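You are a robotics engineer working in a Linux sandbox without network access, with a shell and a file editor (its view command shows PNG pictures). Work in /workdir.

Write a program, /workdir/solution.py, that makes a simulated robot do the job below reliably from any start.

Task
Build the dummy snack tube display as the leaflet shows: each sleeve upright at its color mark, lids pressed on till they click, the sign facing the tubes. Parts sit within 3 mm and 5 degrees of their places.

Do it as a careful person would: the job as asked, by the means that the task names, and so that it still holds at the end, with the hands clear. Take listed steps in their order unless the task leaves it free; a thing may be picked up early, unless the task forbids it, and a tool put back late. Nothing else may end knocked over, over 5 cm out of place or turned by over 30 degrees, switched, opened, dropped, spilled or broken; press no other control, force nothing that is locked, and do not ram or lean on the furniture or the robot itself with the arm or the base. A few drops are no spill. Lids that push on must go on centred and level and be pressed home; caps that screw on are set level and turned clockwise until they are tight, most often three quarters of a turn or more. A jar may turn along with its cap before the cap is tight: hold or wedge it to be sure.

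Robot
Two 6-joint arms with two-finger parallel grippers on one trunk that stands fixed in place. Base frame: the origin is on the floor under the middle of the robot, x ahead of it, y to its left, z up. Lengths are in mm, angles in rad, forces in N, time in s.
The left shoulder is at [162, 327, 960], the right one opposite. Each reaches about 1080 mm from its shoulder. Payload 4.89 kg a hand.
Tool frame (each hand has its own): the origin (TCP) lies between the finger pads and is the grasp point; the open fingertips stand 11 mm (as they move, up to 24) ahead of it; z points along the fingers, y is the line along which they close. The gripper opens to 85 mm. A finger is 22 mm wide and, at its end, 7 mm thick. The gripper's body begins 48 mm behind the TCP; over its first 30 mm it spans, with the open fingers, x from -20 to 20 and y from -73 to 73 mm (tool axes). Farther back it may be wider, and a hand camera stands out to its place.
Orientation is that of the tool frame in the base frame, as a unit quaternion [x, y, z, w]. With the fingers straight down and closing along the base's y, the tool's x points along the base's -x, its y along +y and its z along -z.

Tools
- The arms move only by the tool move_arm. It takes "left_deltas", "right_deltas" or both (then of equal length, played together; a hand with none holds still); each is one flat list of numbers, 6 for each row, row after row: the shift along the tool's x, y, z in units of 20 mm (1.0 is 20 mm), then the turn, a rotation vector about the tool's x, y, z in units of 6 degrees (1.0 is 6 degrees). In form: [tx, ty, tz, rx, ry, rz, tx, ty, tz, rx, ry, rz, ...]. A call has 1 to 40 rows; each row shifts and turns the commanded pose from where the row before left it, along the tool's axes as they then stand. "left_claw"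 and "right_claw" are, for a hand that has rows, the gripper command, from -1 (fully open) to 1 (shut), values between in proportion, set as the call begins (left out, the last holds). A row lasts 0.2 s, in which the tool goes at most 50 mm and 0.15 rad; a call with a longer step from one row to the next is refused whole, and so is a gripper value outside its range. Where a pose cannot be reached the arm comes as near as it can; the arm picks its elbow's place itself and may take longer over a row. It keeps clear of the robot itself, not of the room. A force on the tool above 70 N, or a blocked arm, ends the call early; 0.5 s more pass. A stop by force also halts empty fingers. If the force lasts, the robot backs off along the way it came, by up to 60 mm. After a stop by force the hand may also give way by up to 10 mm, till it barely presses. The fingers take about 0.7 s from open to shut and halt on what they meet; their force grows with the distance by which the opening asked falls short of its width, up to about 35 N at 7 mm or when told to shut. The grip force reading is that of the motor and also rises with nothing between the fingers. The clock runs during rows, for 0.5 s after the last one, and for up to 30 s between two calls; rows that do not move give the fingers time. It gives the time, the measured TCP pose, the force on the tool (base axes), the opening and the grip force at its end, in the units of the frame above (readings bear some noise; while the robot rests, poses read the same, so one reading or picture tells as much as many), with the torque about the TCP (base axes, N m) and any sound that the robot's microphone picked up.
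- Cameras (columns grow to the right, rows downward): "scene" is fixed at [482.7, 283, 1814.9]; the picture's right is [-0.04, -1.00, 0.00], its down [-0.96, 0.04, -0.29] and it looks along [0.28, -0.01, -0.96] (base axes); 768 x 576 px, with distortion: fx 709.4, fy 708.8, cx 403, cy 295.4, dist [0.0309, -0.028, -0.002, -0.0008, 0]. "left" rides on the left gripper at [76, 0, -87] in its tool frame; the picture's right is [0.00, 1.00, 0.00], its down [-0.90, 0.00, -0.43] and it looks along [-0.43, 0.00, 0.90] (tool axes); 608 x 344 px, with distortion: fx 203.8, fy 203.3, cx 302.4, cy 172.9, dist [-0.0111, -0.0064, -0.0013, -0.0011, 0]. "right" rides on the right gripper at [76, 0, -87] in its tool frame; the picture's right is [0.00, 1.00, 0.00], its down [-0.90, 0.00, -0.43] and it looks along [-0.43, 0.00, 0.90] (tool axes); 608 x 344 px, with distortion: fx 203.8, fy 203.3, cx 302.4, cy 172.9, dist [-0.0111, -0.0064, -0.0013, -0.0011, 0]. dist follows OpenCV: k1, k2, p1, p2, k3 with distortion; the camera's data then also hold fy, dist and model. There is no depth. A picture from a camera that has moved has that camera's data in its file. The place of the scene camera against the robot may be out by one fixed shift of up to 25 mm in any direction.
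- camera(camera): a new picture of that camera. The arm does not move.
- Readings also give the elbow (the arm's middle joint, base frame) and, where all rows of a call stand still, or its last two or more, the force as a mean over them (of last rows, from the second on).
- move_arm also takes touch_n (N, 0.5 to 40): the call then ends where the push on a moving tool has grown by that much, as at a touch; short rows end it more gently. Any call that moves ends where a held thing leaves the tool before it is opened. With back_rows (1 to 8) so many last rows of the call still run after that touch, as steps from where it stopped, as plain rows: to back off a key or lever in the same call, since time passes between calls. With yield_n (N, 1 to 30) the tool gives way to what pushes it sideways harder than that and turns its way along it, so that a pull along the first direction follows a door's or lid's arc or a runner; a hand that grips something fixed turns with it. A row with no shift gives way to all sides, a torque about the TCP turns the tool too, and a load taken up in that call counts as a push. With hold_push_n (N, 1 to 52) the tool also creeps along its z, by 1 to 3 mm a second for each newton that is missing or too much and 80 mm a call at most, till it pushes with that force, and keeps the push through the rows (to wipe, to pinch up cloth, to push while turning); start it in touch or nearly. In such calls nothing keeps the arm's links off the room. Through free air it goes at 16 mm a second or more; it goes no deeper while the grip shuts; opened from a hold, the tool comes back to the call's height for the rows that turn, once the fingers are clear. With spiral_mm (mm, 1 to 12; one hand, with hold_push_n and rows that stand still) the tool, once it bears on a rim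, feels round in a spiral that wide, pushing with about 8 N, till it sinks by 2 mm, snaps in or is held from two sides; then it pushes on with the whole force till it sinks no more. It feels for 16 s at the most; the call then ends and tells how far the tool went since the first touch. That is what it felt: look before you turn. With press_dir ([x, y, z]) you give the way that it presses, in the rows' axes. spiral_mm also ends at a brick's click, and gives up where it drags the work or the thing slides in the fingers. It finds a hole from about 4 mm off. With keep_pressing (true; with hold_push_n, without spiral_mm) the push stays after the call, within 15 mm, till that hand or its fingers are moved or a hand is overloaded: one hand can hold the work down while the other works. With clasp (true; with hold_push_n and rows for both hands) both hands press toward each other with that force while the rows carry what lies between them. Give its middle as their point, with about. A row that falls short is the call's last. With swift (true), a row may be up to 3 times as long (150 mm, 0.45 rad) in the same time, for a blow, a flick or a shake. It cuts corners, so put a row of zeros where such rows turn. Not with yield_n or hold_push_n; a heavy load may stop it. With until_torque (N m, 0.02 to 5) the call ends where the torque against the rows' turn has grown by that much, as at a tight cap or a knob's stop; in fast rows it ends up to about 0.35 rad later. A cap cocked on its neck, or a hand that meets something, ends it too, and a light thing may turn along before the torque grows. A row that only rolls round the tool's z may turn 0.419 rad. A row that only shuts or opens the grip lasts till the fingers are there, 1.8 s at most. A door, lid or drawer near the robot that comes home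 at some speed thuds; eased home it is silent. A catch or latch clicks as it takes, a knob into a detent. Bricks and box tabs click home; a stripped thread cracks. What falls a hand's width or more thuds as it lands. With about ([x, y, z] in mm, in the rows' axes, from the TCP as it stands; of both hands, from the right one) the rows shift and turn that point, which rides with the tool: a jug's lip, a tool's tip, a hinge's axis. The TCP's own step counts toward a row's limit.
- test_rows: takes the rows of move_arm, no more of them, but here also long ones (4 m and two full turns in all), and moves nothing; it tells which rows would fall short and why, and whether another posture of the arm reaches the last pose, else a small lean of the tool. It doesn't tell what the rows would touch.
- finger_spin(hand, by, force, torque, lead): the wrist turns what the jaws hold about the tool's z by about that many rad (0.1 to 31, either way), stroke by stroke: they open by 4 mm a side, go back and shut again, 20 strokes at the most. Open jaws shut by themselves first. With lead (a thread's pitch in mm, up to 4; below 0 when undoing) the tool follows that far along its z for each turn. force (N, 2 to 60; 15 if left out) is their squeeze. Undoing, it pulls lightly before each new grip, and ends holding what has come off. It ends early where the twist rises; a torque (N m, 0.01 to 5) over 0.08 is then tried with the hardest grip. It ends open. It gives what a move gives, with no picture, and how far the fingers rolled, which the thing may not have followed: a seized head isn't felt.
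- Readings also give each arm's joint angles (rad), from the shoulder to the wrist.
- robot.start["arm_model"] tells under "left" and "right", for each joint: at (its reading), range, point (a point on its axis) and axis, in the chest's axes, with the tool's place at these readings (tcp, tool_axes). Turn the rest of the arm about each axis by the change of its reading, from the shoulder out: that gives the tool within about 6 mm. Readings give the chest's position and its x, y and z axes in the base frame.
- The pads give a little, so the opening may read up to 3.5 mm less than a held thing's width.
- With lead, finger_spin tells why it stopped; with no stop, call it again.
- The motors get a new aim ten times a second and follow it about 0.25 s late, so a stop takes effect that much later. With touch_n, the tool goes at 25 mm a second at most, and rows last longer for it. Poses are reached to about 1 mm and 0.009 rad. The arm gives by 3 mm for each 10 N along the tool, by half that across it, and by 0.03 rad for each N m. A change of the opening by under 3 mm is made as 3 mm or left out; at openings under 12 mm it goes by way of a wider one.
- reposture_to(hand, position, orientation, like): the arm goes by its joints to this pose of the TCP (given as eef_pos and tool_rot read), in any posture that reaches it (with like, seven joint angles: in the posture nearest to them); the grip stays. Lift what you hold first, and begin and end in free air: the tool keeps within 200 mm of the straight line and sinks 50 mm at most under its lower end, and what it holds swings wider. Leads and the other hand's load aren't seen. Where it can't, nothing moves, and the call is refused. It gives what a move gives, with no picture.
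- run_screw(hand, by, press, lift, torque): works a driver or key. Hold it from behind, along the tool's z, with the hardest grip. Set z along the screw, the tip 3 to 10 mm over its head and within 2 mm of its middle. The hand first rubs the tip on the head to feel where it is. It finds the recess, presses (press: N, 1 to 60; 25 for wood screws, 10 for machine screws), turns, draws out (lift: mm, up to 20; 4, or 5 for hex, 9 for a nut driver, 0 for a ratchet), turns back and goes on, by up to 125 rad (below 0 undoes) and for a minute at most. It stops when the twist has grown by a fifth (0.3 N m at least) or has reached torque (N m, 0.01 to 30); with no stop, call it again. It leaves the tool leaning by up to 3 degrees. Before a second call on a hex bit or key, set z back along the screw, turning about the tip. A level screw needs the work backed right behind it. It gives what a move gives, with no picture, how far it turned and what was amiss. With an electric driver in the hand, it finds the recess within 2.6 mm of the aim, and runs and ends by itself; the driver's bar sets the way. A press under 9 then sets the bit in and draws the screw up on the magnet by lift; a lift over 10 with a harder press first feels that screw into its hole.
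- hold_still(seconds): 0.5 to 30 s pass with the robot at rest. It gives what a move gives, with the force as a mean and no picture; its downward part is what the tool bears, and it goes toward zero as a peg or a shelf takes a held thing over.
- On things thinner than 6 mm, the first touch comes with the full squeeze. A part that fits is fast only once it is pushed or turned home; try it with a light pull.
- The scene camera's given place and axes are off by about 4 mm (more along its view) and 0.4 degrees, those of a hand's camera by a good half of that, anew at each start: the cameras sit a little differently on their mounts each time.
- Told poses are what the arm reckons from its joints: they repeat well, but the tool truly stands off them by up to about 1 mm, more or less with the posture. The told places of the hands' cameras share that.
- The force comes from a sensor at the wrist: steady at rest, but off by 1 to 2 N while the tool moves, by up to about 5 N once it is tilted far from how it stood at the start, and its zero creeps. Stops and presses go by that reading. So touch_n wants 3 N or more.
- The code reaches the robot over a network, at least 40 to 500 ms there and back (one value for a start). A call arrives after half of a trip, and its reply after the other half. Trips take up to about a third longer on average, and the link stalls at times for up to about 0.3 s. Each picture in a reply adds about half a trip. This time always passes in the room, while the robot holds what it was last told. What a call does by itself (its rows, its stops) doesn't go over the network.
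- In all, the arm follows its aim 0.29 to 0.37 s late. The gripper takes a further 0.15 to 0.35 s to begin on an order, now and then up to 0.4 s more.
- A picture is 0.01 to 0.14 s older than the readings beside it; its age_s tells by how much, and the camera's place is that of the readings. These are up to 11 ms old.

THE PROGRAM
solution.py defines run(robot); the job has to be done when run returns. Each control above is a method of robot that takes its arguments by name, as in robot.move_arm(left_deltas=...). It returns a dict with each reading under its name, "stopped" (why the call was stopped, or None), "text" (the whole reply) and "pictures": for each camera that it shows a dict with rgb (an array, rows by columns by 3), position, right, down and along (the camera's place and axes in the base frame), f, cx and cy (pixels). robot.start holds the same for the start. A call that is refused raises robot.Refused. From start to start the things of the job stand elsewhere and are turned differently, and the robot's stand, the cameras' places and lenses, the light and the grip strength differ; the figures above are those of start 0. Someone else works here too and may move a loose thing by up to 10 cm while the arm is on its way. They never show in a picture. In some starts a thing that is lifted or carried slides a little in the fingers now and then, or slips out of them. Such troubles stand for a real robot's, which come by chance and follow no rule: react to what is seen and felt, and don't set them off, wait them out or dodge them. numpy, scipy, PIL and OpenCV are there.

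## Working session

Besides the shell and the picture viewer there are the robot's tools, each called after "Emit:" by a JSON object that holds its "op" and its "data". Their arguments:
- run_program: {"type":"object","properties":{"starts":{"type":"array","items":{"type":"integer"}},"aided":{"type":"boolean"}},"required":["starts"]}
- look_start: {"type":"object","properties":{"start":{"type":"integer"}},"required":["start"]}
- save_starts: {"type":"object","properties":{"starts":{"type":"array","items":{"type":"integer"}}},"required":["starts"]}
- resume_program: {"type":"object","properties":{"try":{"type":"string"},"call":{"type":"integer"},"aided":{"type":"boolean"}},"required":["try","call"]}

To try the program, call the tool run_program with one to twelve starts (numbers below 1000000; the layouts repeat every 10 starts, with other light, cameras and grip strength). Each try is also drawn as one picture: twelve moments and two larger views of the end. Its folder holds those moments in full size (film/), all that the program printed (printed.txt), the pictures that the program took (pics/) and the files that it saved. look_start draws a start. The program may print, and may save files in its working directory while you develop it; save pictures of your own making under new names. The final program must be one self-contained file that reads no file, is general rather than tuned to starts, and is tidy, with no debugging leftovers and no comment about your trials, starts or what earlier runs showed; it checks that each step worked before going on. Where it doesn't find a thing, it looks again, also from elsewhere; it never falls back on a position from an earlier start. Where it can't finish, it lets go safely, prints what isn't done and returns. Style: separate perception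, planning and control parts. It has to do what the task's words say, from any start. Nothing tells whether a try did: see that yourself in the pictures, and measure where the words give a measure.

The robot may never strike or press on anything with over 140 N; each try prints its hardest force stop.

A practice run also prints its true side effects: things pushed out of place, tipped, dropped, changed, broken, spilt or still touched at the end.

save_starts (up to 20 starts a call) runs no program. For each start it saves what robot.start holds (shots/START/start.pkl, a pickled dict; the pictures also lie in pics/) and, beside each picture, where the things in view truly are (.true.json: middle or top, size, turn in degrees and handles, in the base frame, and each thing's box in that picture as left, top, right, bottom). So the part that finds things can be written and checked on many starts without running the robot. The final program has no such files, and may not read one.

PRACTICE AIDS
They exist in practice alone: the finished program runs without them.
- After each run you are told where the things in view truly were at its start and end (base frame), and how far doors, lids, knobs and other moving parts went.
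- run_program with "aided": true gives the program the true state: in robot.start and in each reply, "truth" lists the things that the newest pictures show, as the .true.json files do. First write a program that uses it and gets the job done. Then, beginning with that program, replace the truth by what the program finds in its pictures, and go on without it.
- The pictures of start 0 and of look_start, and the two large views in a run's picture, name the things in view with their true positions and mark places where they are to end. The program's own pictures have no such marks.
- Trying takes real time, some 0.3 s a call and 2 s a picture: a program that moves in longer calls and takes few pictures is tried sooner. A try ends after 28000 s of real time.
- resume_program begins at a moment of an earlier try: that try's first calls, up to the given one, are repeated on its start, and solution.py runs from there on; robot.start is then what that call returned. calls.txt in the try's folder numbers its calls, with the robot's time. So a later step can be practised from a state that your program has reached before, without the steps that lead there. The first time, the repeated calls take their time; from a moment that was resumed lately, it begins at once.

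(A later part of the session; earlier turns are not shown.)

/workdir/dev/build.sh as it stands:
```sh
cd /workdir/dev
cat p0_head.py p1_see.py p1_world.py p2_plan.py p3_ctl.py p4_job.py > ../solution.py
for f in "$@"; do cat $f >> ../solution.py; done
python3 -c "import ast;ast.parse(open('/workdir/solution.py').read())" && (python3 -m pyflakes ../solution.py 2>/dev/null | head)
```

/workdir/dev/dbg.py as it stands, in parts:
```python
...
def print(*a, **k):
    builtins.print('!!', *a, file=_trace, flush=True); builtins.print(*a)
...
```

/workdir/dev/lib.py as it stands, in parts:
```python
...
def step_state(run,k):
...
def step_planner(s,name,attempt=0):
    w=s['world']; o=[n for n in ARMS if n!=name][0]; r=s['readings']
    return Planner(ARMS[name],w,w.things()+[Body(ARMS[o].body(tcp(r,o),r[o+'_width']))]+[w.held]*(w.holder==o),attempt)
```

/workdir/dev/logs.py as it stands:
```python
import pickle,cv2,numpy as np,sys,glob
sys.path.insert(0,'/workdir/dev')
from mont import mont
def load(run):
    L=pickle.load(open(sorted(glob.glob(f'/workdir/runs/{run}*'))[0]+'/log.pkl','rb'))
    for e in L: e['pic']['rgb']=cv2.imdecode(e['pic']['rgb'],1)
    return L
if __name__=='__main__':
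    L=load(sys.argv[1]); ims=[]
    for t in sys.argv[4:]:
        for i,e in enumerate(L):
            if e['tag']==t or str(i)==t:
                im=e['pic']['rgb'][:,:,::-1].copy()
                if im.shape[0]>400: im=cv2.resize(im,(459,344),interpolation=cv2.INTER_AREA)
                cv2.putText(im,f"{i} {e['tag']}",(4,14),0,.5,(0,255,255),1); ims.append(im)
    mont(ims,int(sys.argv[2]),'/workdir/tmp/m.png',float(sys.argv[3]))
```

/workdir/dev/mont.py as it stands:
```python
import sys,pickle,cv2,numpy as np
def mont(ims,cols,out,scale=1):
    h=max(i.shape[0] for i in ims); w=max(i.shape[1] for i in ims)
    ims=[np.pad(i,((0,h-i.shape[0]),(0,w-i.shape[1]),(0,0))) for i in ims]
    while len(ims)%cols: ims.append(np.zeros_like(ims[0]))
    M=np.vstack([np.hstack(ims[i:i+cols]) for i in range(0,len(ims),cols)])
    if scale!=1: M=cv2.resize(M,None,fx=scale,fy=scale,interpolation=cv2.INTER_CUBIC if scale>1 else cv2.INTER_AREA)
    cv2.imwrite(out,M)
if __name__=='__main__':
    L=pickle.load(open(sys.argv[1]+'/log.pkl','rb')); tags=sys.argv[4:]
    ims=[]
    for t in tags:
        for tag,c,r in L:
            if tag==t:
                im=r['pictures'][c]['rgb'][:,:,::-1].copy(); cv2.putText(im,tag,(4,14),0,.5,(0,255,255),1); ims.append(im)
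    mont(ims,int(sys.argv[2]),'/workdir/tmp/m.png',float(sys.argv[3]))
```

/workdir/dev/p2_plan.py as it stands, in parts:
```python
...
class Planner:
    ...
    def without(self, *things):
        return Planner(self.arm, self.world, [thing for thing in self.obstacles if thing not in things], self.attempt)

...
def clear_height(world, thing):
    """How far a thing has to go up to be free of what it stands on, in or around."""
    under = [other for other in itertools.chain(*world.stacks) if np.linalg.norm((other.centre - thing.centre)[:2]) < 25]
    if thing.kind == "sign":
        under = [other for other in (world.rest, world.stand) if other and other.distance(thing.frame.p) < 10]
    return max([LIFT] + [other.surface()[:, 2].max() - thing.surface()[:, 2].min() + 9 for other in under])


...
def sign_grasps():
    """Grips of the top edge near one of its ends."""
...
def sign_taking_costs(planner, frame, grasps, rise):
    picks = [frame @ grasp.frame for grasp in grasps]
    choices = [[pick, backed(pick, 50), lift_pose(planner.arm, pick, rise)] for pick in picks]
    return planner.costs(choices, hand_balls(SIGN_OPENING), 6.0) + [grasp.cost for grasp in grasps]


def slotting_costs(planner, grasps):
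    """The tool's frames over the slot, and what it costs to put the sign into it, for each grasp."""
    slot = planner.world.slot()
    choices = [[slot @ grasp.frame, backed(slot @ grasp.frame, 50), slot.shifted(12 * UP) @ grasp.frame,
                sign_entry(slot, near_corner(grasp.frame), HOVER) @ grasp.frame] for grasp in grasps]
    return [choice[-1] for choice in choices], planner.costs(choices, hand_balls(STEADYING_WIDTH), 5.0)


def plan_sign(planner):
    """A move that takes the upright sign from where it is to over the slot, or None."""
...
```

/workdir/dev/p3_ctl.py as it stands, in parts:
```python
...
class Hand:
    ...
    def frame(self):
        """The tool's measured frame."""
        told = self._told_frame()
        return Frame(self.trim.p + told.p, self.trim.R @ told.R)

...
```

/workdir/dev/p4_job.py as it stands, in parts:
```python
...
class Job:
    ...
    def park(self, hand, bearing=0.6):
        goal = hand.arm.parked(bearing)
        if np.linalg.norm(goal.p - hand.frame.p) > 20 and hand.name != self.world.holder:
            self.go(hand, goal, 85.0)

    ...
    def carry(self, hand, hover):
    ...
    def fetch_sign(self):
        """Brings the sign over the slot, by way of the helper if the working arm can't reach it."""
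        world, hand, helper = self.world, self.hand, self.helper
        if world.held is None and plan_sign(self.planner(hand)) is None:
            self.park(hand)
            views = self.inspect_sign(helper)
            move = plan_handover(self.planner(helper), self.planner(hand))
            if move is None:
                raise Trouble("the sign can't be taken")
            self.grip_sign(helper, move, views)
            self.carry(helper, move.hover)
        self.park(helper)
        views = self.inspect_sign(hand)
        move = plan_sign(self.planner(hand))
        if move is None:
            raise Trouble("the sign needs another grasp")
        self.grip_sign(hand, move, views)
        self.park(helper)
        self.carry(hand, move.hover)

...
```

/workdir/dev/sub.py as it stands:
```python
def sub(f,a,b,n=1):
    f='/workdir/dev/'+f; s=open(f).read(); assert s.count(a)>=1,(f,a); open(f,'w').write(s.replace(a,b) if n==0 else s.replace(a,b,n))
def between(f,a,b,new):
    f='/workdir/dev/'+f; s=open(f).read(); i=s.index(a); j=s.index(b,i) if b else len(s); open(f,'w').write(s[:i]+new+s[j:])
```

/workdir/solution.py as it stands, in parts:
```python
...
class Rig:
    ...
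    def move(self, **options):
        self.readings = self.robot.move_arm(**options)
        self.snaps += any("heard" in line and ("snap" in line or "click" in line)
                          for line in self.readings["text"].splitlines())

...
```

```bash
cd /workdir/dev; sed -n 1,295p p2_plan.py
```

```text
# ======================================================================================
# Planning
# ======================================================================================

FLIP = np.diag([-1.0, 1.0, -1.0])


def tool_frames(poses):
    """Places and axes for rows of (x, y, z, yaw, lean, roll).

    With all angles zero the fingers point down and the hand's camera looks along +x. The lean
    is about the closing line: above zero it lowers the camera, below zero it raises it.
    """
    poses = np.atleast_2d(poses)
    axes = Rotation.from_euler("ZYX", poses[:, 3:] * [1, -1, 1]).as_matrix() @ FLIP
    return poses[:, :3], axes


def tool_frame(place, yaw, lean=0.0, roll=0.0):
    places, axes = tool_frames(np.r_[place, yaw, lean, roll])
    return Frame(places[0], axes[0])


def tool_pose(frame):
    axes = frame.R @ FLIP
    return np.r_[frame.p, math.atan2(axes[1, 0], axes[0, 0]), math.asin(np.clip(axes[2, 0], -1, 1)),
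                 math.atan2(axes[2, 1], axes[2, 2])]


LINK_RADII = np.array([50.0, 66.0, 66.0, 66.0, 50.0, 50.0, 50.0, 75.0])


class Arm:
    """Kinematics of one arm in its elbow-up posture; the left arm mirrors the right one."""

    def __init__(self, name, start):
        model = start["arm_model"][name]
        point, axis = np.array(model["point"]), np.array(model["axis"])
        across = axis[1]
        wrist = point[6] + axis[6] * ((point[5] - point[6]) @ axis[6])

        def span(a, b):
            return np.linalg.norm(b - a - across * ((b - a) @ across))

        self.name = name
        self.mount = np.array(start["chest position"]) + point[0]
        self.mirror = np.array([1.0, -np.sign(point[0][1]), 1.0])
        self.upper, self.fore = span(point[1], point[3]), span(point[3], point[4])
        self.longest = self.upper + self.fore - 4.0
        self.offset = abs((wrist - point[0]) @ across)
        self.link = np.linalg.norm(wrist - point[5])
        self.tool = np.linalg.norm(np.array(model["tcp"]) - wrist)
        self.roll_limit = model["range"][6][1]

    def solve(self, places, axes):
        """For each pose: the reach to spare (mm; below zero it fails), the last joint, the links."""
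        z, x = axes[:, :, 2] * self.mirror, axes[:, :, 0] * self.mirror
        wrist = (places - self.mount) * self.mirror - self.tool * z
        far = np.maximum(np.hypot(wrist[:, 0], wrist[:, 1]), self.offset + 1)
        swing = np.arctan2(wrist[:, 1], wrist[:, 0]) - np.arcsin(self.offset / far)
        out = np.stack([np.cos(swing), np.sin(swing), 0 * swing], 1)
        across = np.cross(UP, out)
        link = unit(np.cross(z, across))
        knee = wrist - self.link * link
        hinge = knee - self.offset * across
        r, h = (hinge * out).sum(1), hinge[:, 2]
        span = np.hypot(r, h)
        bend = np.arccos(np.clip((span ** 2 + self.upper ** 2 - self.fore ** 2) / (2 * span * self.upper), -1, 1))
        rise = np.arctan2(h, r) + bend
        elbow = self.upper * (np.cos(rise)[:, None] * out + np.sin(rise)[:, None] * UP)
        roll = np.arctan2(-(np.cross(z, link) * x).sum(1), -(link * x).sum(1))
        spare = np.minimum.reduce([
            self.longest - span, span - 230.0, r - 120.0,
            500 * (self.roll_limit - 0.07 - np.abs(roll)),
            500 * (0.85 - np.abs((z * across).sum(1))),
            500 * (1.3 - np.abs(swing))])
        links = np.stack([wrist + 55 * z, wrist, knee, hinge, 0.75 * hinge + 0.25 * elbow,
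                          0.5 * (hinge + elbow), 0.25 * hinge + 0.75 * elbow, elbow], 1)
        return spare, roll, links * self.mirror + self.mount

    def body(self, tool, opening):
        """The arm and its hand as balls in the base frame."""
        links = np.vstack([self.solve(tool.p[None], tool.R[None])[2][0], self.mount])
        along = np.linspace(0, len(links) - 1, 41)
        columns = [np.interp(along, np.arange(len(links)), column) for column in (*links.T, np.r_[LINK_RADII, 70.0])]
        return np.vstack([np.stack(columns, 1), tool.carry(hand_balls(opening))])

    def parked(self, bearing=0.6, distance=380.0):
        """A tool frame high and near the mount, swung outward by the bearing."""
        return tool_frame(self.mount + distance * heading(-bearing * self.mirror[1]) + 140 * UP, 0.0)

    def bearing(self, place):
        return math.atan2(place[1] - self.mount[1], place[0] - self.mount[0])

    def to_polar(self, pose):
        """(distance, bearing, z, yaw, lean, roll) about the mount, the yaw as the wrist can reach it."""
        distance, bearing = math.dist(pose[:2], self.mount[:2]), self.bearing(pose)
        roll = self.solve(*tool_frames(pose))[1][0]
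        middle = bearing - self.mirror[1] * roll
        return np.r_[distance, bearing, pose[2], middle + wrap(pose[3] - middle), pose[4:]]

    def from_polar(self, polar):
        poses = np.array(np.atleast_2d(polar), float)
        distance, bearing = poses[:, 0].copy(), poses[:, 1].copy()
        poses[:, 0] = self.mount[0] + distance * np.cos(bearing)
        poses[:, 1] = self.mount[1] + distance * np.sin(bearing)
        return poses


def part_balls(kind):
    """A part as balls in its own frame."""
    if kind == "sign":
        points = np.r_[grid(np.linspace(-96, 96, 13), [0], [4]), grid(np.linspace(-96, 96, 7), [0], (35, 70, 105, 140, 176))]
        return np.c_[points, np.full(len(points), 4.0)]
    shape = SHAPES[kind]
    levels = np.linspace(5, shape.height - 5, 4) if shape.height > 40 else [5.0]
    points = [(shape.radius - 5) * heading(angle) + z * UP for angle in np.arange(10) * np.pi / 5 for z in levels]
    return np.c_[points + [5 * UP], np.full(len(points) + 1, 5.5)]


@dataclass(eq=False)
class Body:
    """Balls (x, y, z, radius) in the base frame that are in an arm's way."""
    balls: np.ndarray

    def surface(self):
        return np.r_[self.balls[:, :3] - self.balls[:, 3:], self.balls[:, :3] + self.balls[:, 3:]]

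    def distance(self, points):
        """With some room to spare, as the robot keeps its arms well apart."""
        return (cdist(points, self.balls[:, :3]) - 1.4 * self.balls[:, 3]).min(1) - 5.0


FAR = 45.0          # gaps beyond this are not told apart
YAWS = np.radians(np.arange(0, 360, 10))
CAMERA_AIM = unit(np.array([-0.25, 0.0, 0.97]))     # the middle of what the fingers leave free


def arches(a, b):
    """Ways between two polar poses that go up, across and down; the later ones turn the hand near the mount."""
    for distance, z in itertools.product((None, 520.0, 400.0), max(a[2], b[2]) + np.arange(50, 260, 40)):
        rise, fall = ([end, np.r_[end[:2], z, end[3:]]] + [np.r_[distance, end[1], z, end[3], 0, 0]] * bool(distance)
                      for end in (a, b))
        yield rise + fall[::-1]


def cheapest_route(points, costs, passable):
    """The points on a route from the first to the second. Only the legs of the likeliest routes are checked."""
    checked = np.zeros(costs.shape, bool)
    for _ in range(300):
        before = dijkstra(costs, indices=1, return_predecessors=True)[1]
        if before[0] < 0:
            break
        route = [0]
        while route[-1] != 1:
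            route.append(before[route[-1]])
        for i, j in zip(route, route[1:]):
            if not checked[i, j] and not passable(points[[i, j]]):
                costs[i, j] = costs[j, i] = 0
                break
            checked[i, j] = checked[j, i] = True
        else:
            return list(points[route])
    return None


class Planner:
    """Checks poses and finds ways for one arm among obstacles. From a step's third attempt on, its choices vary."""

    def __init__(self, arm, world, obstacles, attempt=0):
        self.arm, self.world, self.attempt = arm, world, attempt
        self.obstacles = {thing: (thing.surface().min(0), thing.surface().max(0)) for thing in obstacles}
        self.random = np.random.default_rng(attempt)

    def without(self, *things):
        return Planner(self.arm, self.world, [thing for thing in self.obstacles if thing not in things], self.attempt)

    def whim(self, count):
        return np.clip(self.attempt - 1, 0, 3) * self.random.random(count)

    def check(self, places, axes, balls):
        """For each pose: the reach to spare, the least gap to any thing, and each ball's height over the table."""
        spare, _, links = self.arm.solve(places, axes)
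        centres = np.concatenate([np.einsum("nij,bj->nbi", axes, balls[:, :3]) + places[:, None], links], 1)
        radii = np.broadcast_to(np.r_[balls[:, 3], LINK_RADII], centres.shape[:2])
        heights = centres[..., 2] - radii - self.world.table_z
        low, high = centres - (radii + FAR)[..., None], centres + (radii + FAR)[..., None]
        least, most = low.min((0, 1)), high.max((0, 1))
        gaps = np.full(radii.shape, FAR)
        for thing, (thing_low, thing_high) in self.obstacles.items():
            if (least < thing_high).all() and (most > thing_low).all():
                near = ((low < thing_high) & (high > thing_low)).all(-1)
                gaps[near] = np.minimum(gaps[near], thing.distance(centres[near]) - radii[near])
        return spare, gaps.min(1), heights

    def rate(self, choices, balls):
        """For each choice, a list of tool frames: the least reach to spare and the least gap.

        The fingertips may come down to the table.
        """
        frames = list(itertools.chain(*choices))
        spare, gaps, heights = self.check(np.array([f.p for f in frames]), np.array([f.R for f in frames]), balls)
        heights[:, :len(balls)] += 12.0 * (balls[:, 3] <= 4)
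        gaps = np.minimum(gaps, heights.min(1))
        return spare.reshape(len(choices), -1).min(1), gaps.reshape(len(choices), -1).min(1)

    def sees(self, eye, target):
        """Whether nothing stands between a place and the surroundings of a target."""
        line = np.linspace(eye, target + 45 * unit(eye - target), 40)
        return all(thing.distance(line).min() > 6 for thing in self.obstacles)

    def _sample(self, corners, step):
        """Poses along polar corners; each corner comes twice, so that the arm does not cut it."""
        pieces = []
        for a, b in zip(corners, corners[1:]):
            change = np.abs(b - a)
            length = np.linalg.norm([change[0], change[1] * max(a[0], b[0]), change[2]])
            count = max(1, math.ceil(max(length / step, np.linalg.norm(change[3:]) / min(0.125, step / 200))))
            pieces.append(np.linspace(a, b, count + 1))
        return self.arm.from_polar(self._within_reach(np.vstack(pieces)))

    def _within_reach(self, polar):
        """Draws polar poses in toward the mount as far as the arm's length asks."""
        polar = np.array(polar)
        for _ in range(4):
            links = self.arm.solve(*tool_frames(self.arm.from_polar(polar)))[2]
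            beyond = np.linalg.norm(links[:, 3] - self.arm.mount, axis=1) - self.arm.longest
            if beyond.max() <= -0.2:
                break
            polar[:, 0] -= np.where(beyond > -0.2, 1.1 * (beyond + 0.5), 0)
        return polar

    def _waypoints(self, a, b, lowest):
        """Polar poses through which a way from a to b may lead."""
        random = np.random.default_rng(self.attempt)
        top = max(a[2], b[2])
        points = []
        for end in (a, b):
            for z in {a[2], b[2], top + 30, top + 70, top + 130, top + 200}:
                points += [np.r_[distance, end[1], z, turned[3:]] for turned in (a, b)
                           for distance in (end[0], end[0] - 130, 470.0)]
        for share in random.uniform(-0.1, 1.1, 260):
            point = a + share * (b - a)
            point[3:] = (a + np.clip(share + random.normal(0, 0.3), 0, 1) * (b - a))[3:]
            point[:2] += random.normal(0, (90, 0.12))
            point[2] = random.choice([lowest, lowest + 24, random.uniform(lowest, top + 120)])
            point[3] += random.normal(0, 0.25)
            point[4] *= random.choice([1.0, 1.0, 0.5, 0.0])
            points.append(point)
        return self._within_reach(points)

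    def way(self, start, goal, balls, margin, floor, keep_low=False):
        """Polar corners of a free way between two tool frames, or None.

        All balls stay the floor's height over the table. With keep_low the way rather leads round
        things than over them, so that a part that slips out has not far to fall.
        """
        a, b = self.arm.to_polar(tool_pose(start)), self.arm.to_polar(tool_pose(goal))
        ends = np.array([start.p, goal.p])
        end_spare, end_gaps, end_heights = self.check(ends, np.array([start.R, goal.R]), balls)
        end_heights = end_heights.min(1)

        def free(poses):
            places, axes = tool_frames(poses)
            spare, gaps, heights = self.check(places, axes, balls)
            away = np.linalg.norm(places[:, None] - ends, axis=-1)
            return ((spare >= np.minimum(0, (end_spare - 0.5 + 0.1 * away).min(1)))
                    & (gaps >= np.minimum(margin, (end_gaps - 1 + 0.2 * away).min(1)))
                    & (heights.min(1) >= np.minimum(floor, (end_heights - 1 + 0.5 * away).min(1))))

        def passable(corners):
            poses = self._sample(corners, 12.0)
            return free(poses).all() and np.abs(np.diff(self.arm.solve(*tool_frames(poses))[1])).max() < 1

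        if not keep_low and passable([a, b]):
            return [a, b]
        lowest = (ends[:, 2] - end_heights).max() + floor + 4
        points = self._waypoints(a, b, lowest)
        points = np.vstack([a, b, points[free(self.arm.from_polar(points))]])

        def lengths(some):
            poses = self.arm.from_polar(some) * [1, 1, 1, 90, 120, 120]
            dearness = 1 + keep_low * np.clip((poses[:, 2] - lowest) / 35, 0, 3)
            return cdist(poses, poses) * (dearness[:, None] + dearness) / 2

        short_legs = cheapest_route(points, lengths(points) ** 2 + 3000, passable)
        if short_legs:
            points = np.array([a, b] + short_legs[1:-1])
            return cheapest_route(points, lengths(points) + 25, passable) or short_legs
        return next(filter(passable, arches(a, b)), None)

    def frames_along(self, corners, step):
        return [Frame(p, R) for p, R in zip(*tool_frames(self._sample(corners, step)))][1:]
```

```bash
cd /workdir/dev; sed -n 328,594p p2_plan.py; cat > t_tmp.py <<'E'
from lib import *
for run in ('046_start66','046_start93'):
  for k in (1,3):
    s=step_state(run,k); w=s['world']; print(run,k,np.degrees(w.sign.frame.yaw), w.sign.frame.p)
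    for att in (0,1):
        P=step_planner(s,s['main'],att); sign,grasps=w.sign,sign_grasps(); P=P.without(sign)
        c1=slotting_costs(P,grasps)[1]; c2=sign_taking_costs(P,sign.frame,grasps,clear_height(w,sign))
        print(att,np.isfinite(c1).sum(),np.isfinite(c2).sum(),np.isfinite(c1+c2).sum(),bool(plan_sign(P)))
E
python3 t_tmp.py
```

```text
def search_targets(world):
    """Places for a hand's camera to look at, each with a turn of the hand: first where a thing was last seen."""
    middle = world.stand.frame.p
    first = middle if world.last_seen is None else np.r_[world.last_seen[:2], world.table_z]
    others = sorted(middle + grid((-110, 130), (-480, -240, 0, 240, 480), [0]), key=lambda p: np.linalg.norm(p - first))
    return [(first, 0.0), (first, 1.2), (first, -1.2)] + [(place, 0.0) for place in others]


# ---- moving things

LIFT = 20.0
HOVER = 11.0        # over the height at which a thing meets its place
LEAN_COSTS = {0: 0, -12: 6, 12: 9, -20: 12, 20: 14, -28: 20, 28: 22, -35: 28, 35: 30, -42: 36, 42: 38}
WAYS_TO_LEAVE = {"core": [(0, 0), (20, 0), (90, 0)], "sleeve": [(0, 0), (20, 0), (90, 0)],    # tilt (degrees), height
                 "weight": [(0, 0), (30, 0), (45, 0), (60, 0), (130, 0)],
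                 "lid": [(0, 0), (30, 0), (60, 0), (60, 12), (60, 24), (55, 36), (180, 0)]}
DRAG = 42.0
STEEP_LEAN_COSTS = {-50: 40, 50: 41, -58: 43, 58: 44, -65: 46, 65: 47, -72: 49, 72: 50, -80: 52, 80: 53}


@dataclass
class Grasp:
    """The tool's frame in that of a thing, the width that the fingers meet there and their squeeze."""
    frame: Frame
    width: float
    squeeze: float
    cost: float = 0.0


@dataclass
class Move:
    """How one hand takes a thing, and the tool's frame once the thing is over its goal."""
    thing: Thing
    grasp: Grasp
    opening: float
    hover: Frame
    cost: float

    @property
    def pick(self):
        return self.thing.frame @ self.grasp.frame


def backed(tool, distance):
    return tool.shifted(-distance * tool.R[:, 2])


def look_pose(world, pick):
    """Back from a grasp, and up, until the fingers are over all loose parts."""
    height = world.table_z + world.headroom() + 24
    pose = backed(pick, np.clip((height - pick.p[2]) / max(-pick.R[2, 2], 0.1), 55.0, 170.0))
    return pose.shifted(max(height - pose.p[2], 0) * UP)


def lift_pose(arm, pick, height):
    """Straight up from a grasp, or back along the fingers where the arm doesn't reach that."""
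    above = pick.shifted(height * UP)
    return above if arm.solve(above.p[None], above.R[None])[0][0] > 2 else backed(pick, height / max(-pick.R[2, 2], 0.3))


def clear_height(world, thing):
    """How far a thing has to go up to be free of what it stands on, in or around."""
    under = [other for other in itertools.chain(*world.stacks) if np.linalg.norm((other.centre - thing.centre)[:2]) < 25]
    if thing.kind == "sign":
        under = [other for other in (world.rest, world.stand) if other and other.distance(thing.frame.p) < 10]
    return max([LIFT] + [other.surface()[:, 2].max() - thing.surface()[:, 2].min() + 9 for other in under])


def carrying_way(planner, thing, grasp, start, goal, margin=11.0):
    balls = np.vstack([hand_balls(grasp.width), grasp.frame.inverse().carry(part_balls(thing.kind))])
    return planner.way(start, goal, balls, margin, 16.0, keep_low=True)


def first_with_way(planner, moves):
    """The cheapest of the moves whose thing can be carried."""
    for move in sorted(moves, key=lambda move: move.cost)[:8]:
        lift = lift_pose(planner.arm, move.pick, clear_height(planner.world, move.thing))
        if carrying_way(planner, move.thing, move.grasp, lift, move.hover, 14.0):
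            return move
    return None


def round_grasp(shape, degrees, cost, end=ORIGIN):
    """A grip across a round part, closing along its y and leaning against its axis."""
    lean = math.radians(degrees)
    axes, tip = tool_frame(np.zeros(3), 0.0, lean).R, fingertip_reach(shape.grip_width)
    if shape.height > 40:
        pad, height = np.array([0, 0, tip - 15.0]), shape.tip_height + 15.0
    else:
        pad = np.array([np.clip(13.0 * lean, -9.5, 9.5), 0, tip])
        height = shape.tip_height + (11 - abs(pad[0])) * abs(math.sin(lean))
    return Grasp(end @ Frame(height * UP - axes @ pad, axes), shape.grip_width, shape.squeeze, cost)


def seating_grasps(kind):
    return [round_grasp(SHAPES[kind], *pair) for pair in LEAN_COSTS.items()]


def all_grasps(kind):
    """Also steep ones, and those from the foot's side."""
    foot = DISC if kind == "weight" else SHAPES[kind]
    return [round_grasp(shape, degrees, cost, end) for degrees, cost in {**LEAN_COSTS, **STEEP_LEAN_COSTS}.items()
            for shape, end in ((SHAPES[kind], ORIGIN), (foot, upside_down(foot.height)))]


def giving_costs(planner, grasp, goals, drop):
    """The tool's frames over some goals of a part, and what it costs to let go of the part at each."""
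    tools = [goal @ grasp.frame for goal in goals]
    choices = [[tool, tool.shifted((drop + HOVER) * UP), backed(tool, 25), backed(tool, 60)] for tool in tools]
    return [choice[1] for choice in choices], planner.costs(choices, hand_balls(grasp.width + 12), 2.0)


def turning_costs(arm, starts, ends):
    yaws = [np.array([arm.to_polar(tool_pose(tool))[3] for tool in tools]) for tools in (starts, ends)]
    return 3.0 * np.abs(yaws[0][:, None] - yaws[1])


def ways_to_take(planner, part, grasps):
    """For each grasp that can be had: it, its frames all round the part's axis, and the opening and cost for each."""
    arm, world, planner = planner.arm, planner.world, planner.without(part)
    rise = clear_height(world, part)
    for grasp in grasps:
        spun = [standing(0, 0, 0, yaw) @ grasp.frame for yaw in YAWS]
        picks = [part.frame @ frame for frame in spun]
        choices = [[pick, backed(pick, 20), backed(pick, 45), look_pose(world, pick), lift_pose(arm, pick, rise)]
                   for pick in picks]
        openings = np.array([min(grasp.width + 24, 85), grasp.width + 10])
        costs = np.array([planner.costs(choices, hand_balls(opening), 3.0) for opening in openings]) + [[0], [12]]
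        if np.isfinite(costs).any():
            costs += [20.0 * (not planner.sees(pick.to_world(HAND_CAMERA.p), part.centre)) + 60 * abs(pick.R[2, 1])
                      for pick in picks]
            yield grasp, spun, openings[costs.argmin(0)], grasp.cost + costs.min(0)


def plan_move(planner, part, takings, goals, drop=0.0, beneath=()):
    """A move that brings a round part to one of some frames, which it meets the drop's height before it is there."""
    planner, at_goal, moves = planner.without(part), planner.without(part, *beneath), []
    for grasp, spun, openings, taking in takings:
        hovers, giving = giving_costs(at_goal, grasp, goals, drop)
        if np.isinf(giving).all():
            continue
        costs = taking[:, None] + giving + turning_costs(planner.arm, [part.frame @ frame for frame in spun], hovers)
        for _ in range(2):
            i, j = np.unravel_index(costs.argmin(), costs.shape)
            if np.isfinite(costs[i, j]):
                moves.append(Move(part, replace(grasp, frame=spun[i]), openings[i], hovers[j], costs[i, j]))
                costs[np.abs(wrap(YAWS - YAWS[i])) < 0.6] = np.inf
        if moves and min(move.cost for move in moves) < grasp.cost + 25:
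            move = first_with_way(planner, moves)
            if move:
                return move
            moves = []
    return first_with_way(planner, moves)


def pairings(world, kind):
    """The (part, pocket)s that may come next, those with short ways first."""
    pairs = [(part, index) for part in world.loose for index in world.open_pockets(kind)
             if part.kind == kind and (kind != "sleeve" or part.color == world.marks[index])]
    along = world.stand.frame.R[:, 0]
    return sorted(pairs, key=lambda pair: world.stand.distance(pair[0].centre) + 40 * (pair[1] != 1)
                  + 0.3 * abs((pair[0].centre - world.pocket(pair[1])) @ along))


def plan_seating(planner, kind):
    """The pocket that gets a part of this kind next and the move that brings it there, or None."""
    world, shape = planner.world, SHAPES[kind]
    for part, index in pairings(world, kind):
        goals = [standing(*world.seat(index, kind), yaw) for yaw in YAWS]
        takings = ways_to_take(planner, part, seating_grasps(kind))
        move = plan_move(planner, part, takings, goals, shape.entry - shape.seat, world.stacks[index])
        if move:
            return index, move
    return None


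def free_places(world, thing, arms, least_room=56.0):
    """Places on the table with room for a thing, well within some arms' reach, the nearest first."""
    hull = cv2.convexHull(np.array(world.trodden)[:, :2].astype(np.float32))
    places = np.array([p for p in world.ground(25.0) if cv2.pointPolygonTest(hull, (p[0], p[1]), False) >= 0])
    places[:, 2] = world.table_z
    room = np.min([other.distance(places + z * UP) for other in world.things([thing]) for z in (8, 80)], axis=0)
    far = np.max([np.linalg.norm((places - arm.mount)[:, :2], axis=1) for arm in arms], axis=0)
    costs = np.linalg.norm(places - thing.centre, axis=1) + 5 * np.maximum(120 - room, 0) + 3 * np.maximum(far - 760, 0)
    costs[(room < least_room) | (far > 920)] = np.inf
    chosen = []
    while len(chosen) < 5 and np.isfinite(costs.min()):
        chosen.append(places[costs.argmin()])
        costs[np.linalg.norm(places - chosen[-1], axis=1) < 80] = np.inf
    return chosen


def table_goals(world, part, arms):
    """Lists of frames in which to leave a part on the table for the first of the arms, the best first.

    Where a flat part can't be set upright, it is left tilted so that it falls upright, if need be from just
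    over the table. Failing that, a part is laid down elsewhere, a tall one with its top toward the arm.
    """
    places = free_places(world, part, arms)
    for (degrees, height), place in itertools.product(WAYS_TO_LEAVE[part.kind], places):
        if degrees >= 90 and math.dist(place[:2], part.centre[:2]) < 70:
            continue
        toward = arms[0].bearing(place) + np.pi / 2
        yaws = toward + (np.linspace(-0.6, 0.6, 5) if degrees == 90 else YAWS[::2] if degrees else YAWS)
        yield [resting(part.kind, place + height * UP, yaw, math.radians(degrees)) @ standing(0, 0, 0, spin)
               for yaw in yaws for spin in ((np.pi / 2, -np.pi / 2) if degrees else (0.0,))]


def plan_relocation(planner, part, main_arm):
    """A move that leaves a part where the main arm has it easier, or None."""
    takings = list(ways_to_take(planner, part, all_grasps(part.kind)))
    moves = (plan_move(planner, part, takings, goals) for goals in table_goals(planner.world, part, (main_arm, planner.arm)))
    return next(filter(None, moves), None)


def neighbours(world, part):
    """The loose parts that may hem a part in, the nearest first."""
    gaps = {other: other.distance(part.surface()).min() for other in world.loose if other is not part}
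    return sorted((other for other in gaps if gaps[other] < 35), key=gaps.get)


def plan_setting_down(planner, part, grasp, start):
    """The tool's frame over a free place for the part that it holds, or None."""
    closing = grasp.frame.R[:, 1]
    square = replace(grasp, frame=standing(0, 0, 0, math.atan2(closing[0], closing[1])) @ grasp.frame)
    for goals in table_goals(planner.world, part, (planner.arm,)):
        hovers, costs = giving_costs(planner, square, goals, 0.0)
        costs += 5 * turning_costs(planner.arm, [start], hovers)[0]
        if np.isfinite(costs.min()) and carrying_way(planner, part, grasp, start, hovers[costs.argmin()]):
            return hovers[costs.argmin()]
    return None


def plan_press(planner, top, drag=np.zeros(3)):
    """The frame of the shut hand whose fingertips touch a point from above, and may drag it along; or None."""
    best = (np.inf, None)
    for degrees in (0, -10, 10, -20, 20, -30, 30, -45, 45):
        lean = math.radians(degrees)
        tip = np.array([11.0 * np.sign(lean), 0.0, fingertip_reach(0.0)])
        tools = [tool_frame(np.zeros(3), yaw, lean) for yaw in YAWS]
        tools = [tool.shifted(top - tool.R @ tip) for tool in tools]
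        costs = planner.costs([[tool.shifted(height * UP + share * drag) for height in (10, 40) for share in (0, 1)]
                               for tool in tools], hand_balls(0.0), 4.0)
        rolls = planner.arm.solve(np.array([tool.p for tool in tools]), np.array([tool.R for tool in tools]))[1]
        costs += abs(degrees) + np.abs(rolls) + 0.3 * np.abs([tool.R[:, 1] @ drag for tool in tools])
        if costs.min() < best[0]:
            best = (costs.min(), tools[costs.argmin()])
    return best[1]


def plan_drag(planner, part):
    """The shut hand's frame on top of a part and a shift that rolls or slides the part into the open, or None."""
    points = part.frame.to_world(part_balls(part.kind)[:, :3])

    def crowding(shift):
        gaps = [thing.distance(points + share * shift) for thing in planner.world.things([part]) for share in (0.5, 1)]
        far = math.dist((part.centre + shift)[:2], planner.arm.mount[:2])
        return np.exp(-np.maximum(gaps, -5) / 12).sum() + 0.1 * max(far - 800, 0)

    for shift in sorted((DRAG * heading(yaw) for yaw in YAWS[::2]), key=crowding)[:5]:
        plumb = part.centre - shift / 5 + np.outer(np.arange(50), UP)
        tool = plan_press(planner, plumb[part.distance(plumb) < 1].max(0), shift)
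        if tool:
            return tool, shift
    return None

046_start66 1 156.84719641706286 [ 775.68 -127.79  745.45]
0 53 0 0 False
1 53 0 0 False
046_start66 3 157.14929252057087 [ 776.  -128.4  745.2]
0 142 12 1 True
1 142 12 1 True
046_start93 1 -146.57322131376836 [ 796.78 -119.69  746.03]
0 110 0 0 False
1 110 0 0 False
046_start93 3 -145.61642007560297 [ 793.72 -119.54  745.18]
0 134 0 0 False
1 134 0 0 False
```

```bash
cd /workdir/dev; python3 - <<'E'
from sub import *
sub('p4_job.py','''        world, hand, helper = self.world, self.hand, self.helper
        if world.held is None and plan_sign''','''        world, hand, helper = self.world, self.hand, self.helper
        self.park(helper)
        if world.held is None and plan_sign''')
sub('p4_job.py','''            self.carry(helper, move.hover)
        self.park(helper)
''','''            self.carry(helper, move.hover)
''')
E
sh build.sh; cat > lint.py <<'E'
import ast,re,collections
src=open('/workdir/solution.py').read(); t=ast.parse(src)
words=collections.Counter(re.findall(r'[A-Za-z_]\w*',re.sub(r'"""[\s\S]*?"""|#.*','',src)))
for n in ast.walk(t):
    if isinstance(n,(ast.FunctionDef,ast.ClassDef)) and words[n.name]<2 and not n.name.startswith('__'): print('unused def',n.name)
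    if isinstance(n,ast.FunctionDef):
        names=collections.Counter(x.id for x in ast.walk(n) if isinstance(x,ast.Name) and isinstance(x.ctx,ast.Load))
        for a in n.args.args:
            if not names[a.arg] and a.arg not in('self','_'): print('unused arg',n.name,a.arg)
        for x in ast.walk(n):
            if isinstance(x,ast.Name) and isinstance(x.ctx,ast.Store) and not names[x.id] and x.id!='_': print('unused local',n.name,x.id)
        if n.end_lineno-n.lineno>32: print('long',n.name,n.end_lineno-n.lineno)
for n in t.body:
    if isinstance(n,ast.Assign):
        for x in ast.walk(n.targets[0]):
            if isinstance(x,ast.Name) and words[x.id]<2: print('unused const',x.id)
    if isinstance(n,(ast.Import,ast.ImportFrom)):
        for a in n.names:
            if words[a.asname or a.name]<2: print('unused import',a.name)
attrs=collections.Counter(x.attr for x in ast.walk(t) if isinstance(x,ast.Attribute) and isinstance(x.ctx,ast.Load))
for x in ast.walk(t):
    if isinstance(x,ast.Attribute) and isinstance(x.ctx,ast.Store) and not attrs[x.attr]: print('unused attr',x.attr)
    if isinstance(x,ast.AnnAssign) and not attrs[x.target.id]: print('unused field',x.target.id)
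L=src.split('\n'); print(len(L),'lines; over 120:',sum(len(l)>120 for l in L),'max',max(map(len,L)))
E
python3 lint.py; sed -n 104,302p p1_see.py; sed -n 365,500p p1_see.py
```

```text
long outline 46
long way 38
unused field spread
2741 lines; over 120: 19 max 128
            window = depth[max(y, 0):max(y + h, 0), max(x, 0):max(x + w, 0)]
            if window.size:
                mask = np.zeros(window.shape, np.uint8)
                cv2.fillConvexPoly(mask, hull - (max(x, 0), max(y, 0)), 1)
                window[(mask > 0) & (window > distance)] = distance

    def mask_robot(self, balls):
        """Marks what the robot hides, given as balls (x, y, z, radius)."""
        angles = np.arange(10) * np.pi / 5
        for *centre, radius in balls:
            ray = centre - self.frame.p
            if np.linalg.norm(ray) > radius + 10:
                side = unit(np.cross(ray, self.frame.R[:, 0]))
                ring = np.outer(np.cos(angles), side) + np.outer(np.sin(angles), unit(np.cross(ray, side)))
                self._cover(self.robot_depth, centre + 1.08 * radius * ring, np.linalg.norm(ray) - radius - 80)

    def depth_of(self, things):
        """For each pixel, how far away the robot or the nearest of these things is."""
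        depth = self.robot_depth.copy()
        for thing in things:
            if thing.kind != "stand":
                self._cover(depth, thing.surface(), np.linalg.norm(thing.centre - self.frame.p))
        return cv2.erode(depth, np.ones((5, 5), np.uint8))

    def unhidden(self, local, depth):
        pixels = self.lens(local)
        return (self.inside(pixels) & (local[..., 2] > 20)
                & (np.linalg.norm(local, axis=-1) < self.at(depth, pixels)))

    def find_edges(self, pixels, normals, tints, reach):
        """Looks along each normal for an edge whose inner side has more of the tint.

        Returns the edges' offsets in pixels, their strengths and how much brighter their inner sides are.
        """
        steps = np.arange(-math.ceil(2 * reach) - 2, math.ceil(2 * reach) + 3) / 2
        along = normals[:, ::-1] * [1, -1]
        profile = 0.0
        for aside in (-1.0, 0.0, 1.0):
            samples = (pixels + aside * along)[:, None] + steps[:, None] * normals[:, None]
            profile = profile + cv2.remap(self.rgb, samples.astype(np.float32), None, cv2.INTER_CUBIC,
                                          borderMode=cv2.BORDER_REPLICATE) / 3
        fall = profile[:, :-2] - profile[:, 2:]
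        contrast = np.linalg.norm(fall, axis=-1)
        tinted = np.maximum(np.einsum("nsc,nc->ns", fall, tints) - 1.0, 0)
        strength = np.where(tints.any(1)[:, None], np.sqrt(tinted * contrast), contrast)
        before, here, after = strength[:, :-2], strength[:, 1:-1], strength[:, 2:]
        places = steps[2:-2]
        merit = np.where((here >= before) & (here > after) & (here > 4),
                         np.sqrt(np.abs(here)) * np.exp(-(places / reach) ** 2), 0)
        rows, best = np.arange(len(pixels)), merit.argmax(1)
        a, b, c = before[rows, best], here[rows, best], after[rows, best]
        offsets = places[best] + 0.25 * np.clip((c - a) / np.maximum(2 * b - a - c, 1e-6), -1, 1)
        return offsets, np.where(merit[rows, best] > 0, b, 0.0), fall[rows, best + 1].mean(-1)


@dataclass
class Outline:
    """Points on a thing's edges in its own frame, each with the edge's direction, the way out
    of the thing, the tint of its inner side and whether it is in sight."""
    points: np.ndarray
    tangents: np.ndarray
    outward: np.ndarray
    tints: np.ndarray
    in_sight: np.ndarray

    @staticmethod
    def joined(pieces):
        """Each piece is a tuple of the five fields, broadcast to (eyes, points)."""
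        columns = [[np.broadcast_to(value, piece[4].shape + (3,)) for value in piece[:4]] + [piece[4]]
                   for piece in pieces]
        return Outline(*(np.concatenate(column, axis=1) for column in zip(*columns)))

    def first(self, keep):
        """The kept points of the first eye."""
        return Outline(*(value[0][keep] for value in vars(self).values()))


def ring_edge(eyes, count, radius, z, upper, lower, tint, crease=None, below=None):
    """A round edge between two faces, whose normals rise by the given degrees.

    The tint holds where the edge is a contour. Where both faces are in sight, the edge is left
    out unless its upper side's tint is given as the crease, and the face below is no mere sliver.
    """
    angles = (np.arange(count) + 0.5) * 2 * np.pi / count
    radial = np.stack([np.cos(angles), np.sin(angles), 0 * angles], 1)
    points = radius * radial + z * UP
    rays = eyes[:, None] - points

    def normal(degrees):
        return math.cos(math.radians(degrees)) * radial + math.sin(math.radians(degrees)) * UP

    over, under = (rays * normal(upper)).sum(-1), (rays * normal(lower)).sum(-1)
    both, in_sight = (over > 0) & (under > 0), (over > 0) != (under > 0)
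    if crease:
        in_sight |= both & (under * (below or 1e3) > SLIVER * (rays ** 2).sum(-1))
    middle = (upper + lower) / 2
    return (points, np.cross(UP, radial), np.where(both[..., None], normal(middle - 90), normal(middle)),
            np.where(both[..., None], crease or tint, tint), in_sight)


def side_edges(eyes, count, radius, low, high, tint):
    """The two lines along which a cylinder's side turns away from the eye."""
    distance = np.hypot(eyes[:, 0], eyes[:, 1])
    spread = np.arccos(np.clip(radius / np.maximum(distance, 1e-6), 0, 1))
    angles = np.arctan2(eyes[:, 1], eyes[:, 0])[:, None] + spread[:, None] * np.repeat([-1, 1], count)
    radial = np.stack([np.cos(angles), np.sin(angles), 0 * angles], -1)
    heights = np.tile(low + (high - low) * (np.arange(count) + 0.5) / count, 2)
    in_sight = np.broadcast_to((distance > 1.3 * radius)[:, None], angles.shape)
    return radius * radial + heights[:, None] * UP, UP, radial, tint, in_sight


def line_edge(eyes, spacing, a, b, outward, tint, face=UP, unless=None):
    """A straight edge of a face. It is left out where the face across it (unless) shows as a sliver."""
    a, b, face = np.array(a, float), np.array(b, float), np.array(face, float)
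    count = max(1, round((np.linalg.norm(b - a) - 4) / spacing))
    points = (a + b) / 2 + np.outer((np.arange(count) + 0.5) / count - 0.5, b - a - 4 * unit(b - a))
    rays = eyes[:, None] - points
    in_sight = unit(rays) @ face > 0.08
    if unless:
        width = (rays @ np.array(outward, float)) * unless / (rays ** 2).sum(-1)
        in_sight &= (width < 0) | (width > SLIVER)
    return points, unit(b - a), np.array(outward, float), tint, in_sight


def rectangle_edges(eyes, spacing, middle, half, z, tint, sides=(0, 1, 2, 3), unless=None):
    corners = [(middle[0] + sx * half[0], middle[1] + sy * half[1], z)
               for sx, sy in ((-1, -1), (1, -1), (1, 1), (-1, 1), (-1, -1))]
    outward = [(0, -1, 0), (1, 0, 0), (0, 1, 0), (-1, 0, 0)]
    return [line_edge(eyes, spacing, corners[i], corners[i + 1], outward[i], tint, unless=unless) for i in sides]


def face_edges(eyes, spacing, kind, side, tint, stripe=0.0):
    """The edges of a card's front (side -1) or back below a stripe along its top, the bottom one first."""
    width, thickness, height = np.array(BOXES[kind]) - stripe * UP
    corners = [(x * width / 2, side * thickness / 2, z * height) for x, z in ((-1, 0), (1, 0), (1, 1), (-1, 1), (-1, 0))]
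    outward = [(0, 0, -1), (1, 0, 0), (0, 0, 1), (-1, 0, 0)]
    return [line_edge(eyes, spacing, a, b, out, tint, (0, side, 0)) for a, b, out in zip(corners, corners[1:], outward)]


def unless_behind(eyes, piece, radius, low, high):
    """An edge without those points that a cylinder about the axis hides."""
    points = piece[0]
    rays = eyes[:, None] - points
    shares = [np.maximum((z - points[..., 2]) / (rays[..., 2] + 1e-6), 0) for z in (low, high)]
    enters, leaves = np.minimum(*shares), np.maximum(*shares)
    nearest = np.clip(-(points * rays)[..., :2].sum(-1) / ((rays[..., :2] ** 2).sum(-1) + 1e-6), enters, leaves)
    passes = np.linalg.norm((points + nearest[..., None] * rays)[..., :2], axis=-1) < radius
    return piece[:4] + (piece[4] & ~(passes & (leaves > 0)),)


def outline(kind, eyes, density=1.0, aloft=False):
    """The edges of a kind of thing, as seen from each of some places in its own frame.

    The sides of weights and lids mirror what is below, so other edges show when they are aloft.
    """
    n, spacing = round(64 * density), 3.0 / density
    if kind in SHAPES:
        radius, top = SHAPES[kind].radius, SHAPES[kind].height
    if kind == "weight":
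        knob = [ring_edge(eyes, n if aloft else n // 2, KNOB_TOP_RADIUS, top, 90, 40, ANY_TINT, ANY_TINT),
                side_edges(eyes, n // 16, KNOB_RADIUS, DISC_HEIGHT, top - 3, ANY_TINT)]
        rim = ring_edge(eyes, n, radius, DISC_HEIGHT, 90, 0, ANY_TINT, ANY_TINT)
        pieces = [unless_behind(eyes, piece, radius, 0.0, DISC_HEIGHT) for piece in knob]
        pieces += [unless_behind(eyes, rim, KNOB_RADIUS, DISC_HEIGHT, top),
                   ring_edge(eyes, n, radius, 0.0, -18 if aloft else -90, -90, ANY_TINT, ANY_TINT)]
    elif kind == "core":
        pieces = [ring_edge(eyes, n, CORE_TOP_RADIUS, top, 90, 30, WARM, ANY_TINT),
                  ring_edge(eyes, n, radius, top - CORE_TAPER, 30, 0, WARM, BRIGHT, top),
                  ring_edge(eyes, n, radius, 0.0, 0, -90, WARM),
                  ring_edge(eyes, n // 2, CORE_BORE, 0.0, -90, -90, BRIGHT, BRIGHT),
                  side_edges(eyes, n // 4, radius, 0.0, top - CORE_TAPER, WARM)]
    elif kind == "sleeve":
        pieces = [ring_edge(eyes, n, radius, top, 90, 0, ANY_TINT, ANY_TINT),
                  ring_edge(eyes, n, SLEEVE_BORE, top, 90, 90, DARK, DARK),
                  ring_edge(eyes, n, radius - 0.8, SLEEVE_BAND, 0, 0, DARK, DARK, top),
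                  side_edges(eyes, n // 4, radius, SLEEVE_BAND, top, ANY_TINT)]
    elif kind == "lid":
        pieces = [ring_edge(eyes, n, radius, top, 90, 0, YELLOW, *((ANY_TINT,) if aloft else (BRIGHT, top))),
                  ring_edge(eyes, n, radius, 0.0, -12 if aloft else 0, -90, YELLOW),
                  side_edges(eyes, n // 16, radius, 0.0, top, YELLOW)]
    elif kind == "stand":
        pieces = rectangle_edges(eyes, spacing, (0, 0), STAND_HALF, STAND_HEIGHT, BRIGHT, unless=STAND_HEIGHT)
        pieces += rectangle_edges(eyes, spacing, (0, SLOT_Y), SLOT_HALF, STAND_HEIGHT, DARK)
        for x in POCKET_X:
            pieces += rectangle_edges(eyes, spacing, (x, MARK_Y), MARK_HALF, STAND_HEIGHT, DARK, (1, 2, 3))
    elif kind == "leaflet":
        pieces = face_edges(eyes, 3 * spacing, kind, -1, BRIGHT)
    elif kind == "sign":
        pieces = face_edges(eyes, spacing, kind, -1, PINK, SIGN_STRIPE) + face_edges(eyes, spacing, kind, 1, ANY_TINT)
        pieces += rectangle_edges(eyes, spacing, (0, 0), (SIGN_HALF, BOXES[kind][1] / 2), SIGN_HEIGHT, BRIGHT, (0, 2))
    elif kind == "rest":
        pieces = rectangle_edges(eyes, spacing, (0, 0), REST_HALF, REST_HEIGHT, WARM)
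        pieces = [piece[:4] + (piece[4] & (piece[0][:, 1] * eyes[:, 1:2] > -3000),) for piece in pieces]
        for side in (-1, 1):
            pieces += [(piece[0] + REST_FLOOR * UP,) + piece[1:4] + (piece[4] | (np.abs(unit(eyes)[:, 1:2]) < 0.1),)
                       for piece in face_edges(eyes, 2 * spacing, "sign", side, ANY_TINT)[1:]]
    return Outline.joined(pieces)



@dataclass
class Probe:
    """Points of a thing, in its own frame, that show a colour, if they are seen from their side."""
    points: np.ndarray
    color: str
    facing: tuple = (0, 0, 0)
    least_cosine: float = -1.0


def probes(kind):
    if kind == "stand":
        around = np.r_[grid((-152, 152), (-40, 0, 40), [12]), grid((-110, -40, 40, 110), (-77, 77), [12])]
        return [Probe(grid((-128, -44, 44, 128), (-38, 0, 32), [STAND_HEIGHT]), "white"), Probe(around, "table")]
    if kind == "leaflet":
        row = np.linspace(-198, 198, 9)
        return [Probe(np.r_[grid(row, [0], [12]), grid((-200, 200), [0], (60, 110, 160, 210))], "white"),
                Probe(np.r_[grid(row, [-10], [-12]), grid((-224, 224), [0], (10, 40))], "table")]
    if kind == "rest":
        around = np.r_[grid((-74, 74), (-20, 20), [12]), grid((-45, 0, 45), (-44, 44), [12])]
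        halves = [Probe(grid((-52, -18, 18, 52), [18 * side], [REST_HEIGHT]), "wood", (0, side, 0), -0.03)
                  for side in (-1, 1)]
        return halves + [Probe(around, "no wood"),
                         Probe(grid((-88, 0, 88), [0], (35, 100, 170)), "print", (0, -1, 0), 0.15),
                         Probe(grid((-88, 0, 88), [0], (35, 100, 170)), "grey", (0, 1, 0), 0.15)]
    radius, top = SHAPES[kind].radius, SHAPES[kind].height
    ring = 0.7 * radius * np.array([heading(angle) for angle in np.arange(6) * np.pi / 3])
    if kind == "weight":
        return [Probe(ring + DISC_HEIGHT * UP, "pale")]
    color = {"core": "lit wood", "sleeve": "tube", "lid": "yellow"}[kind]
    return [Probe(np.r_[ring + (top - 3) * UP, ring + 0.4 * top * UP], color)]


def color_scores(view, kind, places, axes, depth, glare=False):
    """For each place, how well the picture's colours suit a thing that stands there.

    The axes hold for all places, or there are some for each. With glare, washed-out pixels suit too.
    """
    scores = np.ones(len(places))
    for probe in probes(kind):
        local = view.frame.to_local(places[:, None] + probe.points @ np.swapaxes(axes, -1, -2))
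        seen, pixels = view.unhidden(local, depth), view.lens(local)
        suits = view.at(view.colors[probe.color], pixels) | (glare and view.at(view.colors["glare"], pixels))
        share = (suits & seen).sum(1) / np.maximum(seen.sum(1), 0.6 * len(probe.points))
        facing = (unit(view.frame.p - places) * (axes @ probe.facing)).sum(-1) > probe.least_cosine
        scores *= np.where(facing, share, 1.0)
    return scores


def edge_scores(view, kind, places, axes, depth, aloft=False):
    """The same for the directions of the picture's edges. Also gives the share of the outline in sight."""
    scores, shares = [], []
    for some in np.array_split(np.arange(len(places)), len(places) // 1500 + 1):
        own = axes if axes.ndim == 2 else axes[some]
        edges = outline(kind, ((view.frame.p - places[some])[:, None] @ own)[:, 0], 0.4, aloft)
        to_camera = np.swapaxes(own, -1, -2) @ view.frame.R
        local = view.frame.to_local(places[some])[:, None] + edges.points @ to_camera
        pixels = view.lens(local)
        x, y = np.moveaxis(unit(view.lens(local + 0.3 * edges.tangents @ to_camera) - pixels), -1, 0)
        seen = edges.in_sight & view.unhidden(local, depth)
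        grain = view.at(view.grain, pixels)
        agreement = ((y * y - x * x) * grain[..., 0] - 2 * x * y * grain[..., 1]) * seen
        count = np.maximum(edges.in_sight.sum(1), 1)
        scores.append(agreement.sum(1) / np.maximum(seen.sum(1), 0.6 * count))
        shares.append(seen.sum(1) / count)
    return np.concatenate(scores), np.concatenate(shares)


def find(view, kind, ground, depth, tilt=0.0, count=4):
    """The likeliest frames of a kind of thing that rests on some of the ground's points, with their scores."""
    is_round = kind in SHAPES
    step = {"leaflet": 0.04, "stand": 0.07, "rest": 0.1}.get(kind, 0.17)
    yaws = [0.0] if is_round and abs(math.sin(tilt)) < 0.1 else np.arange(0, 2 * np.pi, step)
    pixels = view.pixels(ground + Thing(kind, resting(kind, np.zeros(3), 0.0, tilt)).centre)
    nearby = cv2.blur(view.colors[probes(kind)[0].color].astype(np.float32), (21, 21))
    ground = ground[view.inside(pixels, -20) & (view.at(nearby, pixels) > 0.1)]
    tries = []
    for yaw in yaws:
        origin = resting(kind, np.zeros(3), yaw, tilt)
        colors = color_scores(view, kind, ground + origin.p, origin.R, depth)
        likely = colors > 0.35
        edges = edge_scores(view, kind, ground[likely] + origin.p, origin.R, depth)[0]
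        tries.append(np.c_[colors[likely] * (0.2 + edges), ground[likely], np.full(len(edges), yaw)])
    tries = np.vstack(tries)
    found = []
    while len(tries) and len(found) < count:
        best = tries[tries[:, 0].argmax()]
        tries = tries[np.linalg.norm(tries[:, 1:3] - best[1:3], axis=1) > (30 if is_round else 70)]
        found.append(climb(view, kind, best[1:4], best[4], tilt, depth, len(yaws) > 1 and step))
    return sorted(found, key=lambda pair: -pair[0])


def climb(view, kind, place, yaw, tilt, depth, yaw_step):
    """Betters a rough place and yaw on ever finer grids. Returns (score, frame)."""
    turns = (0, np.pi) if kind in ("stand", "rest") else (0,)
    for size in (4.0, 2.0, 1.0) if kind not in SHAPES else (1.5, 0.7):
        places, tries = place + grid(*[np.arange(-3, 4) * size] * 2, [0]), []
        for angle in yaw + np.add.outer(turns, np.arange(-3, 4) * yaw_step * size / 8 if yaw_step else [0]).ravel():
            origin = resting(kind, np.zeros(3), angle, tilt)
            scores = (edge_scores(view, kind, places + origin.p, origin.R, depth)[0]
                      * np.sqrt(color_scores(view, kind, places + origin.p, origin.R, depth)))
            tries.append((scores.max(), scores.argmax(), angle))
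        score, index, yaw = max(tries)
        place = places[index]
    return score, resting(kind, place, yaw, tilt)


def swarm(views, depths, kind, centres, directions):
    """Breeds guesses at a round part's middle and axis toward what suits several views. Returns its best frame."""
    random, half = np.random.default_rng(0), SHAPES[kind].height / 2
    for scatter in (9.0, 7.0, 5.0, 4.0, 3.0, 2.0, 1.5, 1.0, 0.0):
        axes = axes_along(directions)
        places = centres - half * axes[..., 2]
        colors = sum(color_scores(view, kind, places, axes, depth) for view, depth in zip(views, depths))
        likely = np.argsort(-colors)[:3000]
        edges = sum(edge_scores(view, kind, places[likely], axes[likely], depth)[0] for view, depth in zip(views, depths))
        best = likely[np.argsort(-colors[likely] * (0.25 + edges / len(views)))[:35]]
        parents = np.resize(best, 700)
        noise = random.normal(0, scatter, (700, 6)) * random.random((700, 1)) * (np.arange(700) >= len(best))[:, None]
        centres, directions = centres[parents] + noise[:, :3], axes[parents, :, 2] + noise[:, 3:] / 30
    return Frame(places[best[0]], axes[best[0]])
```

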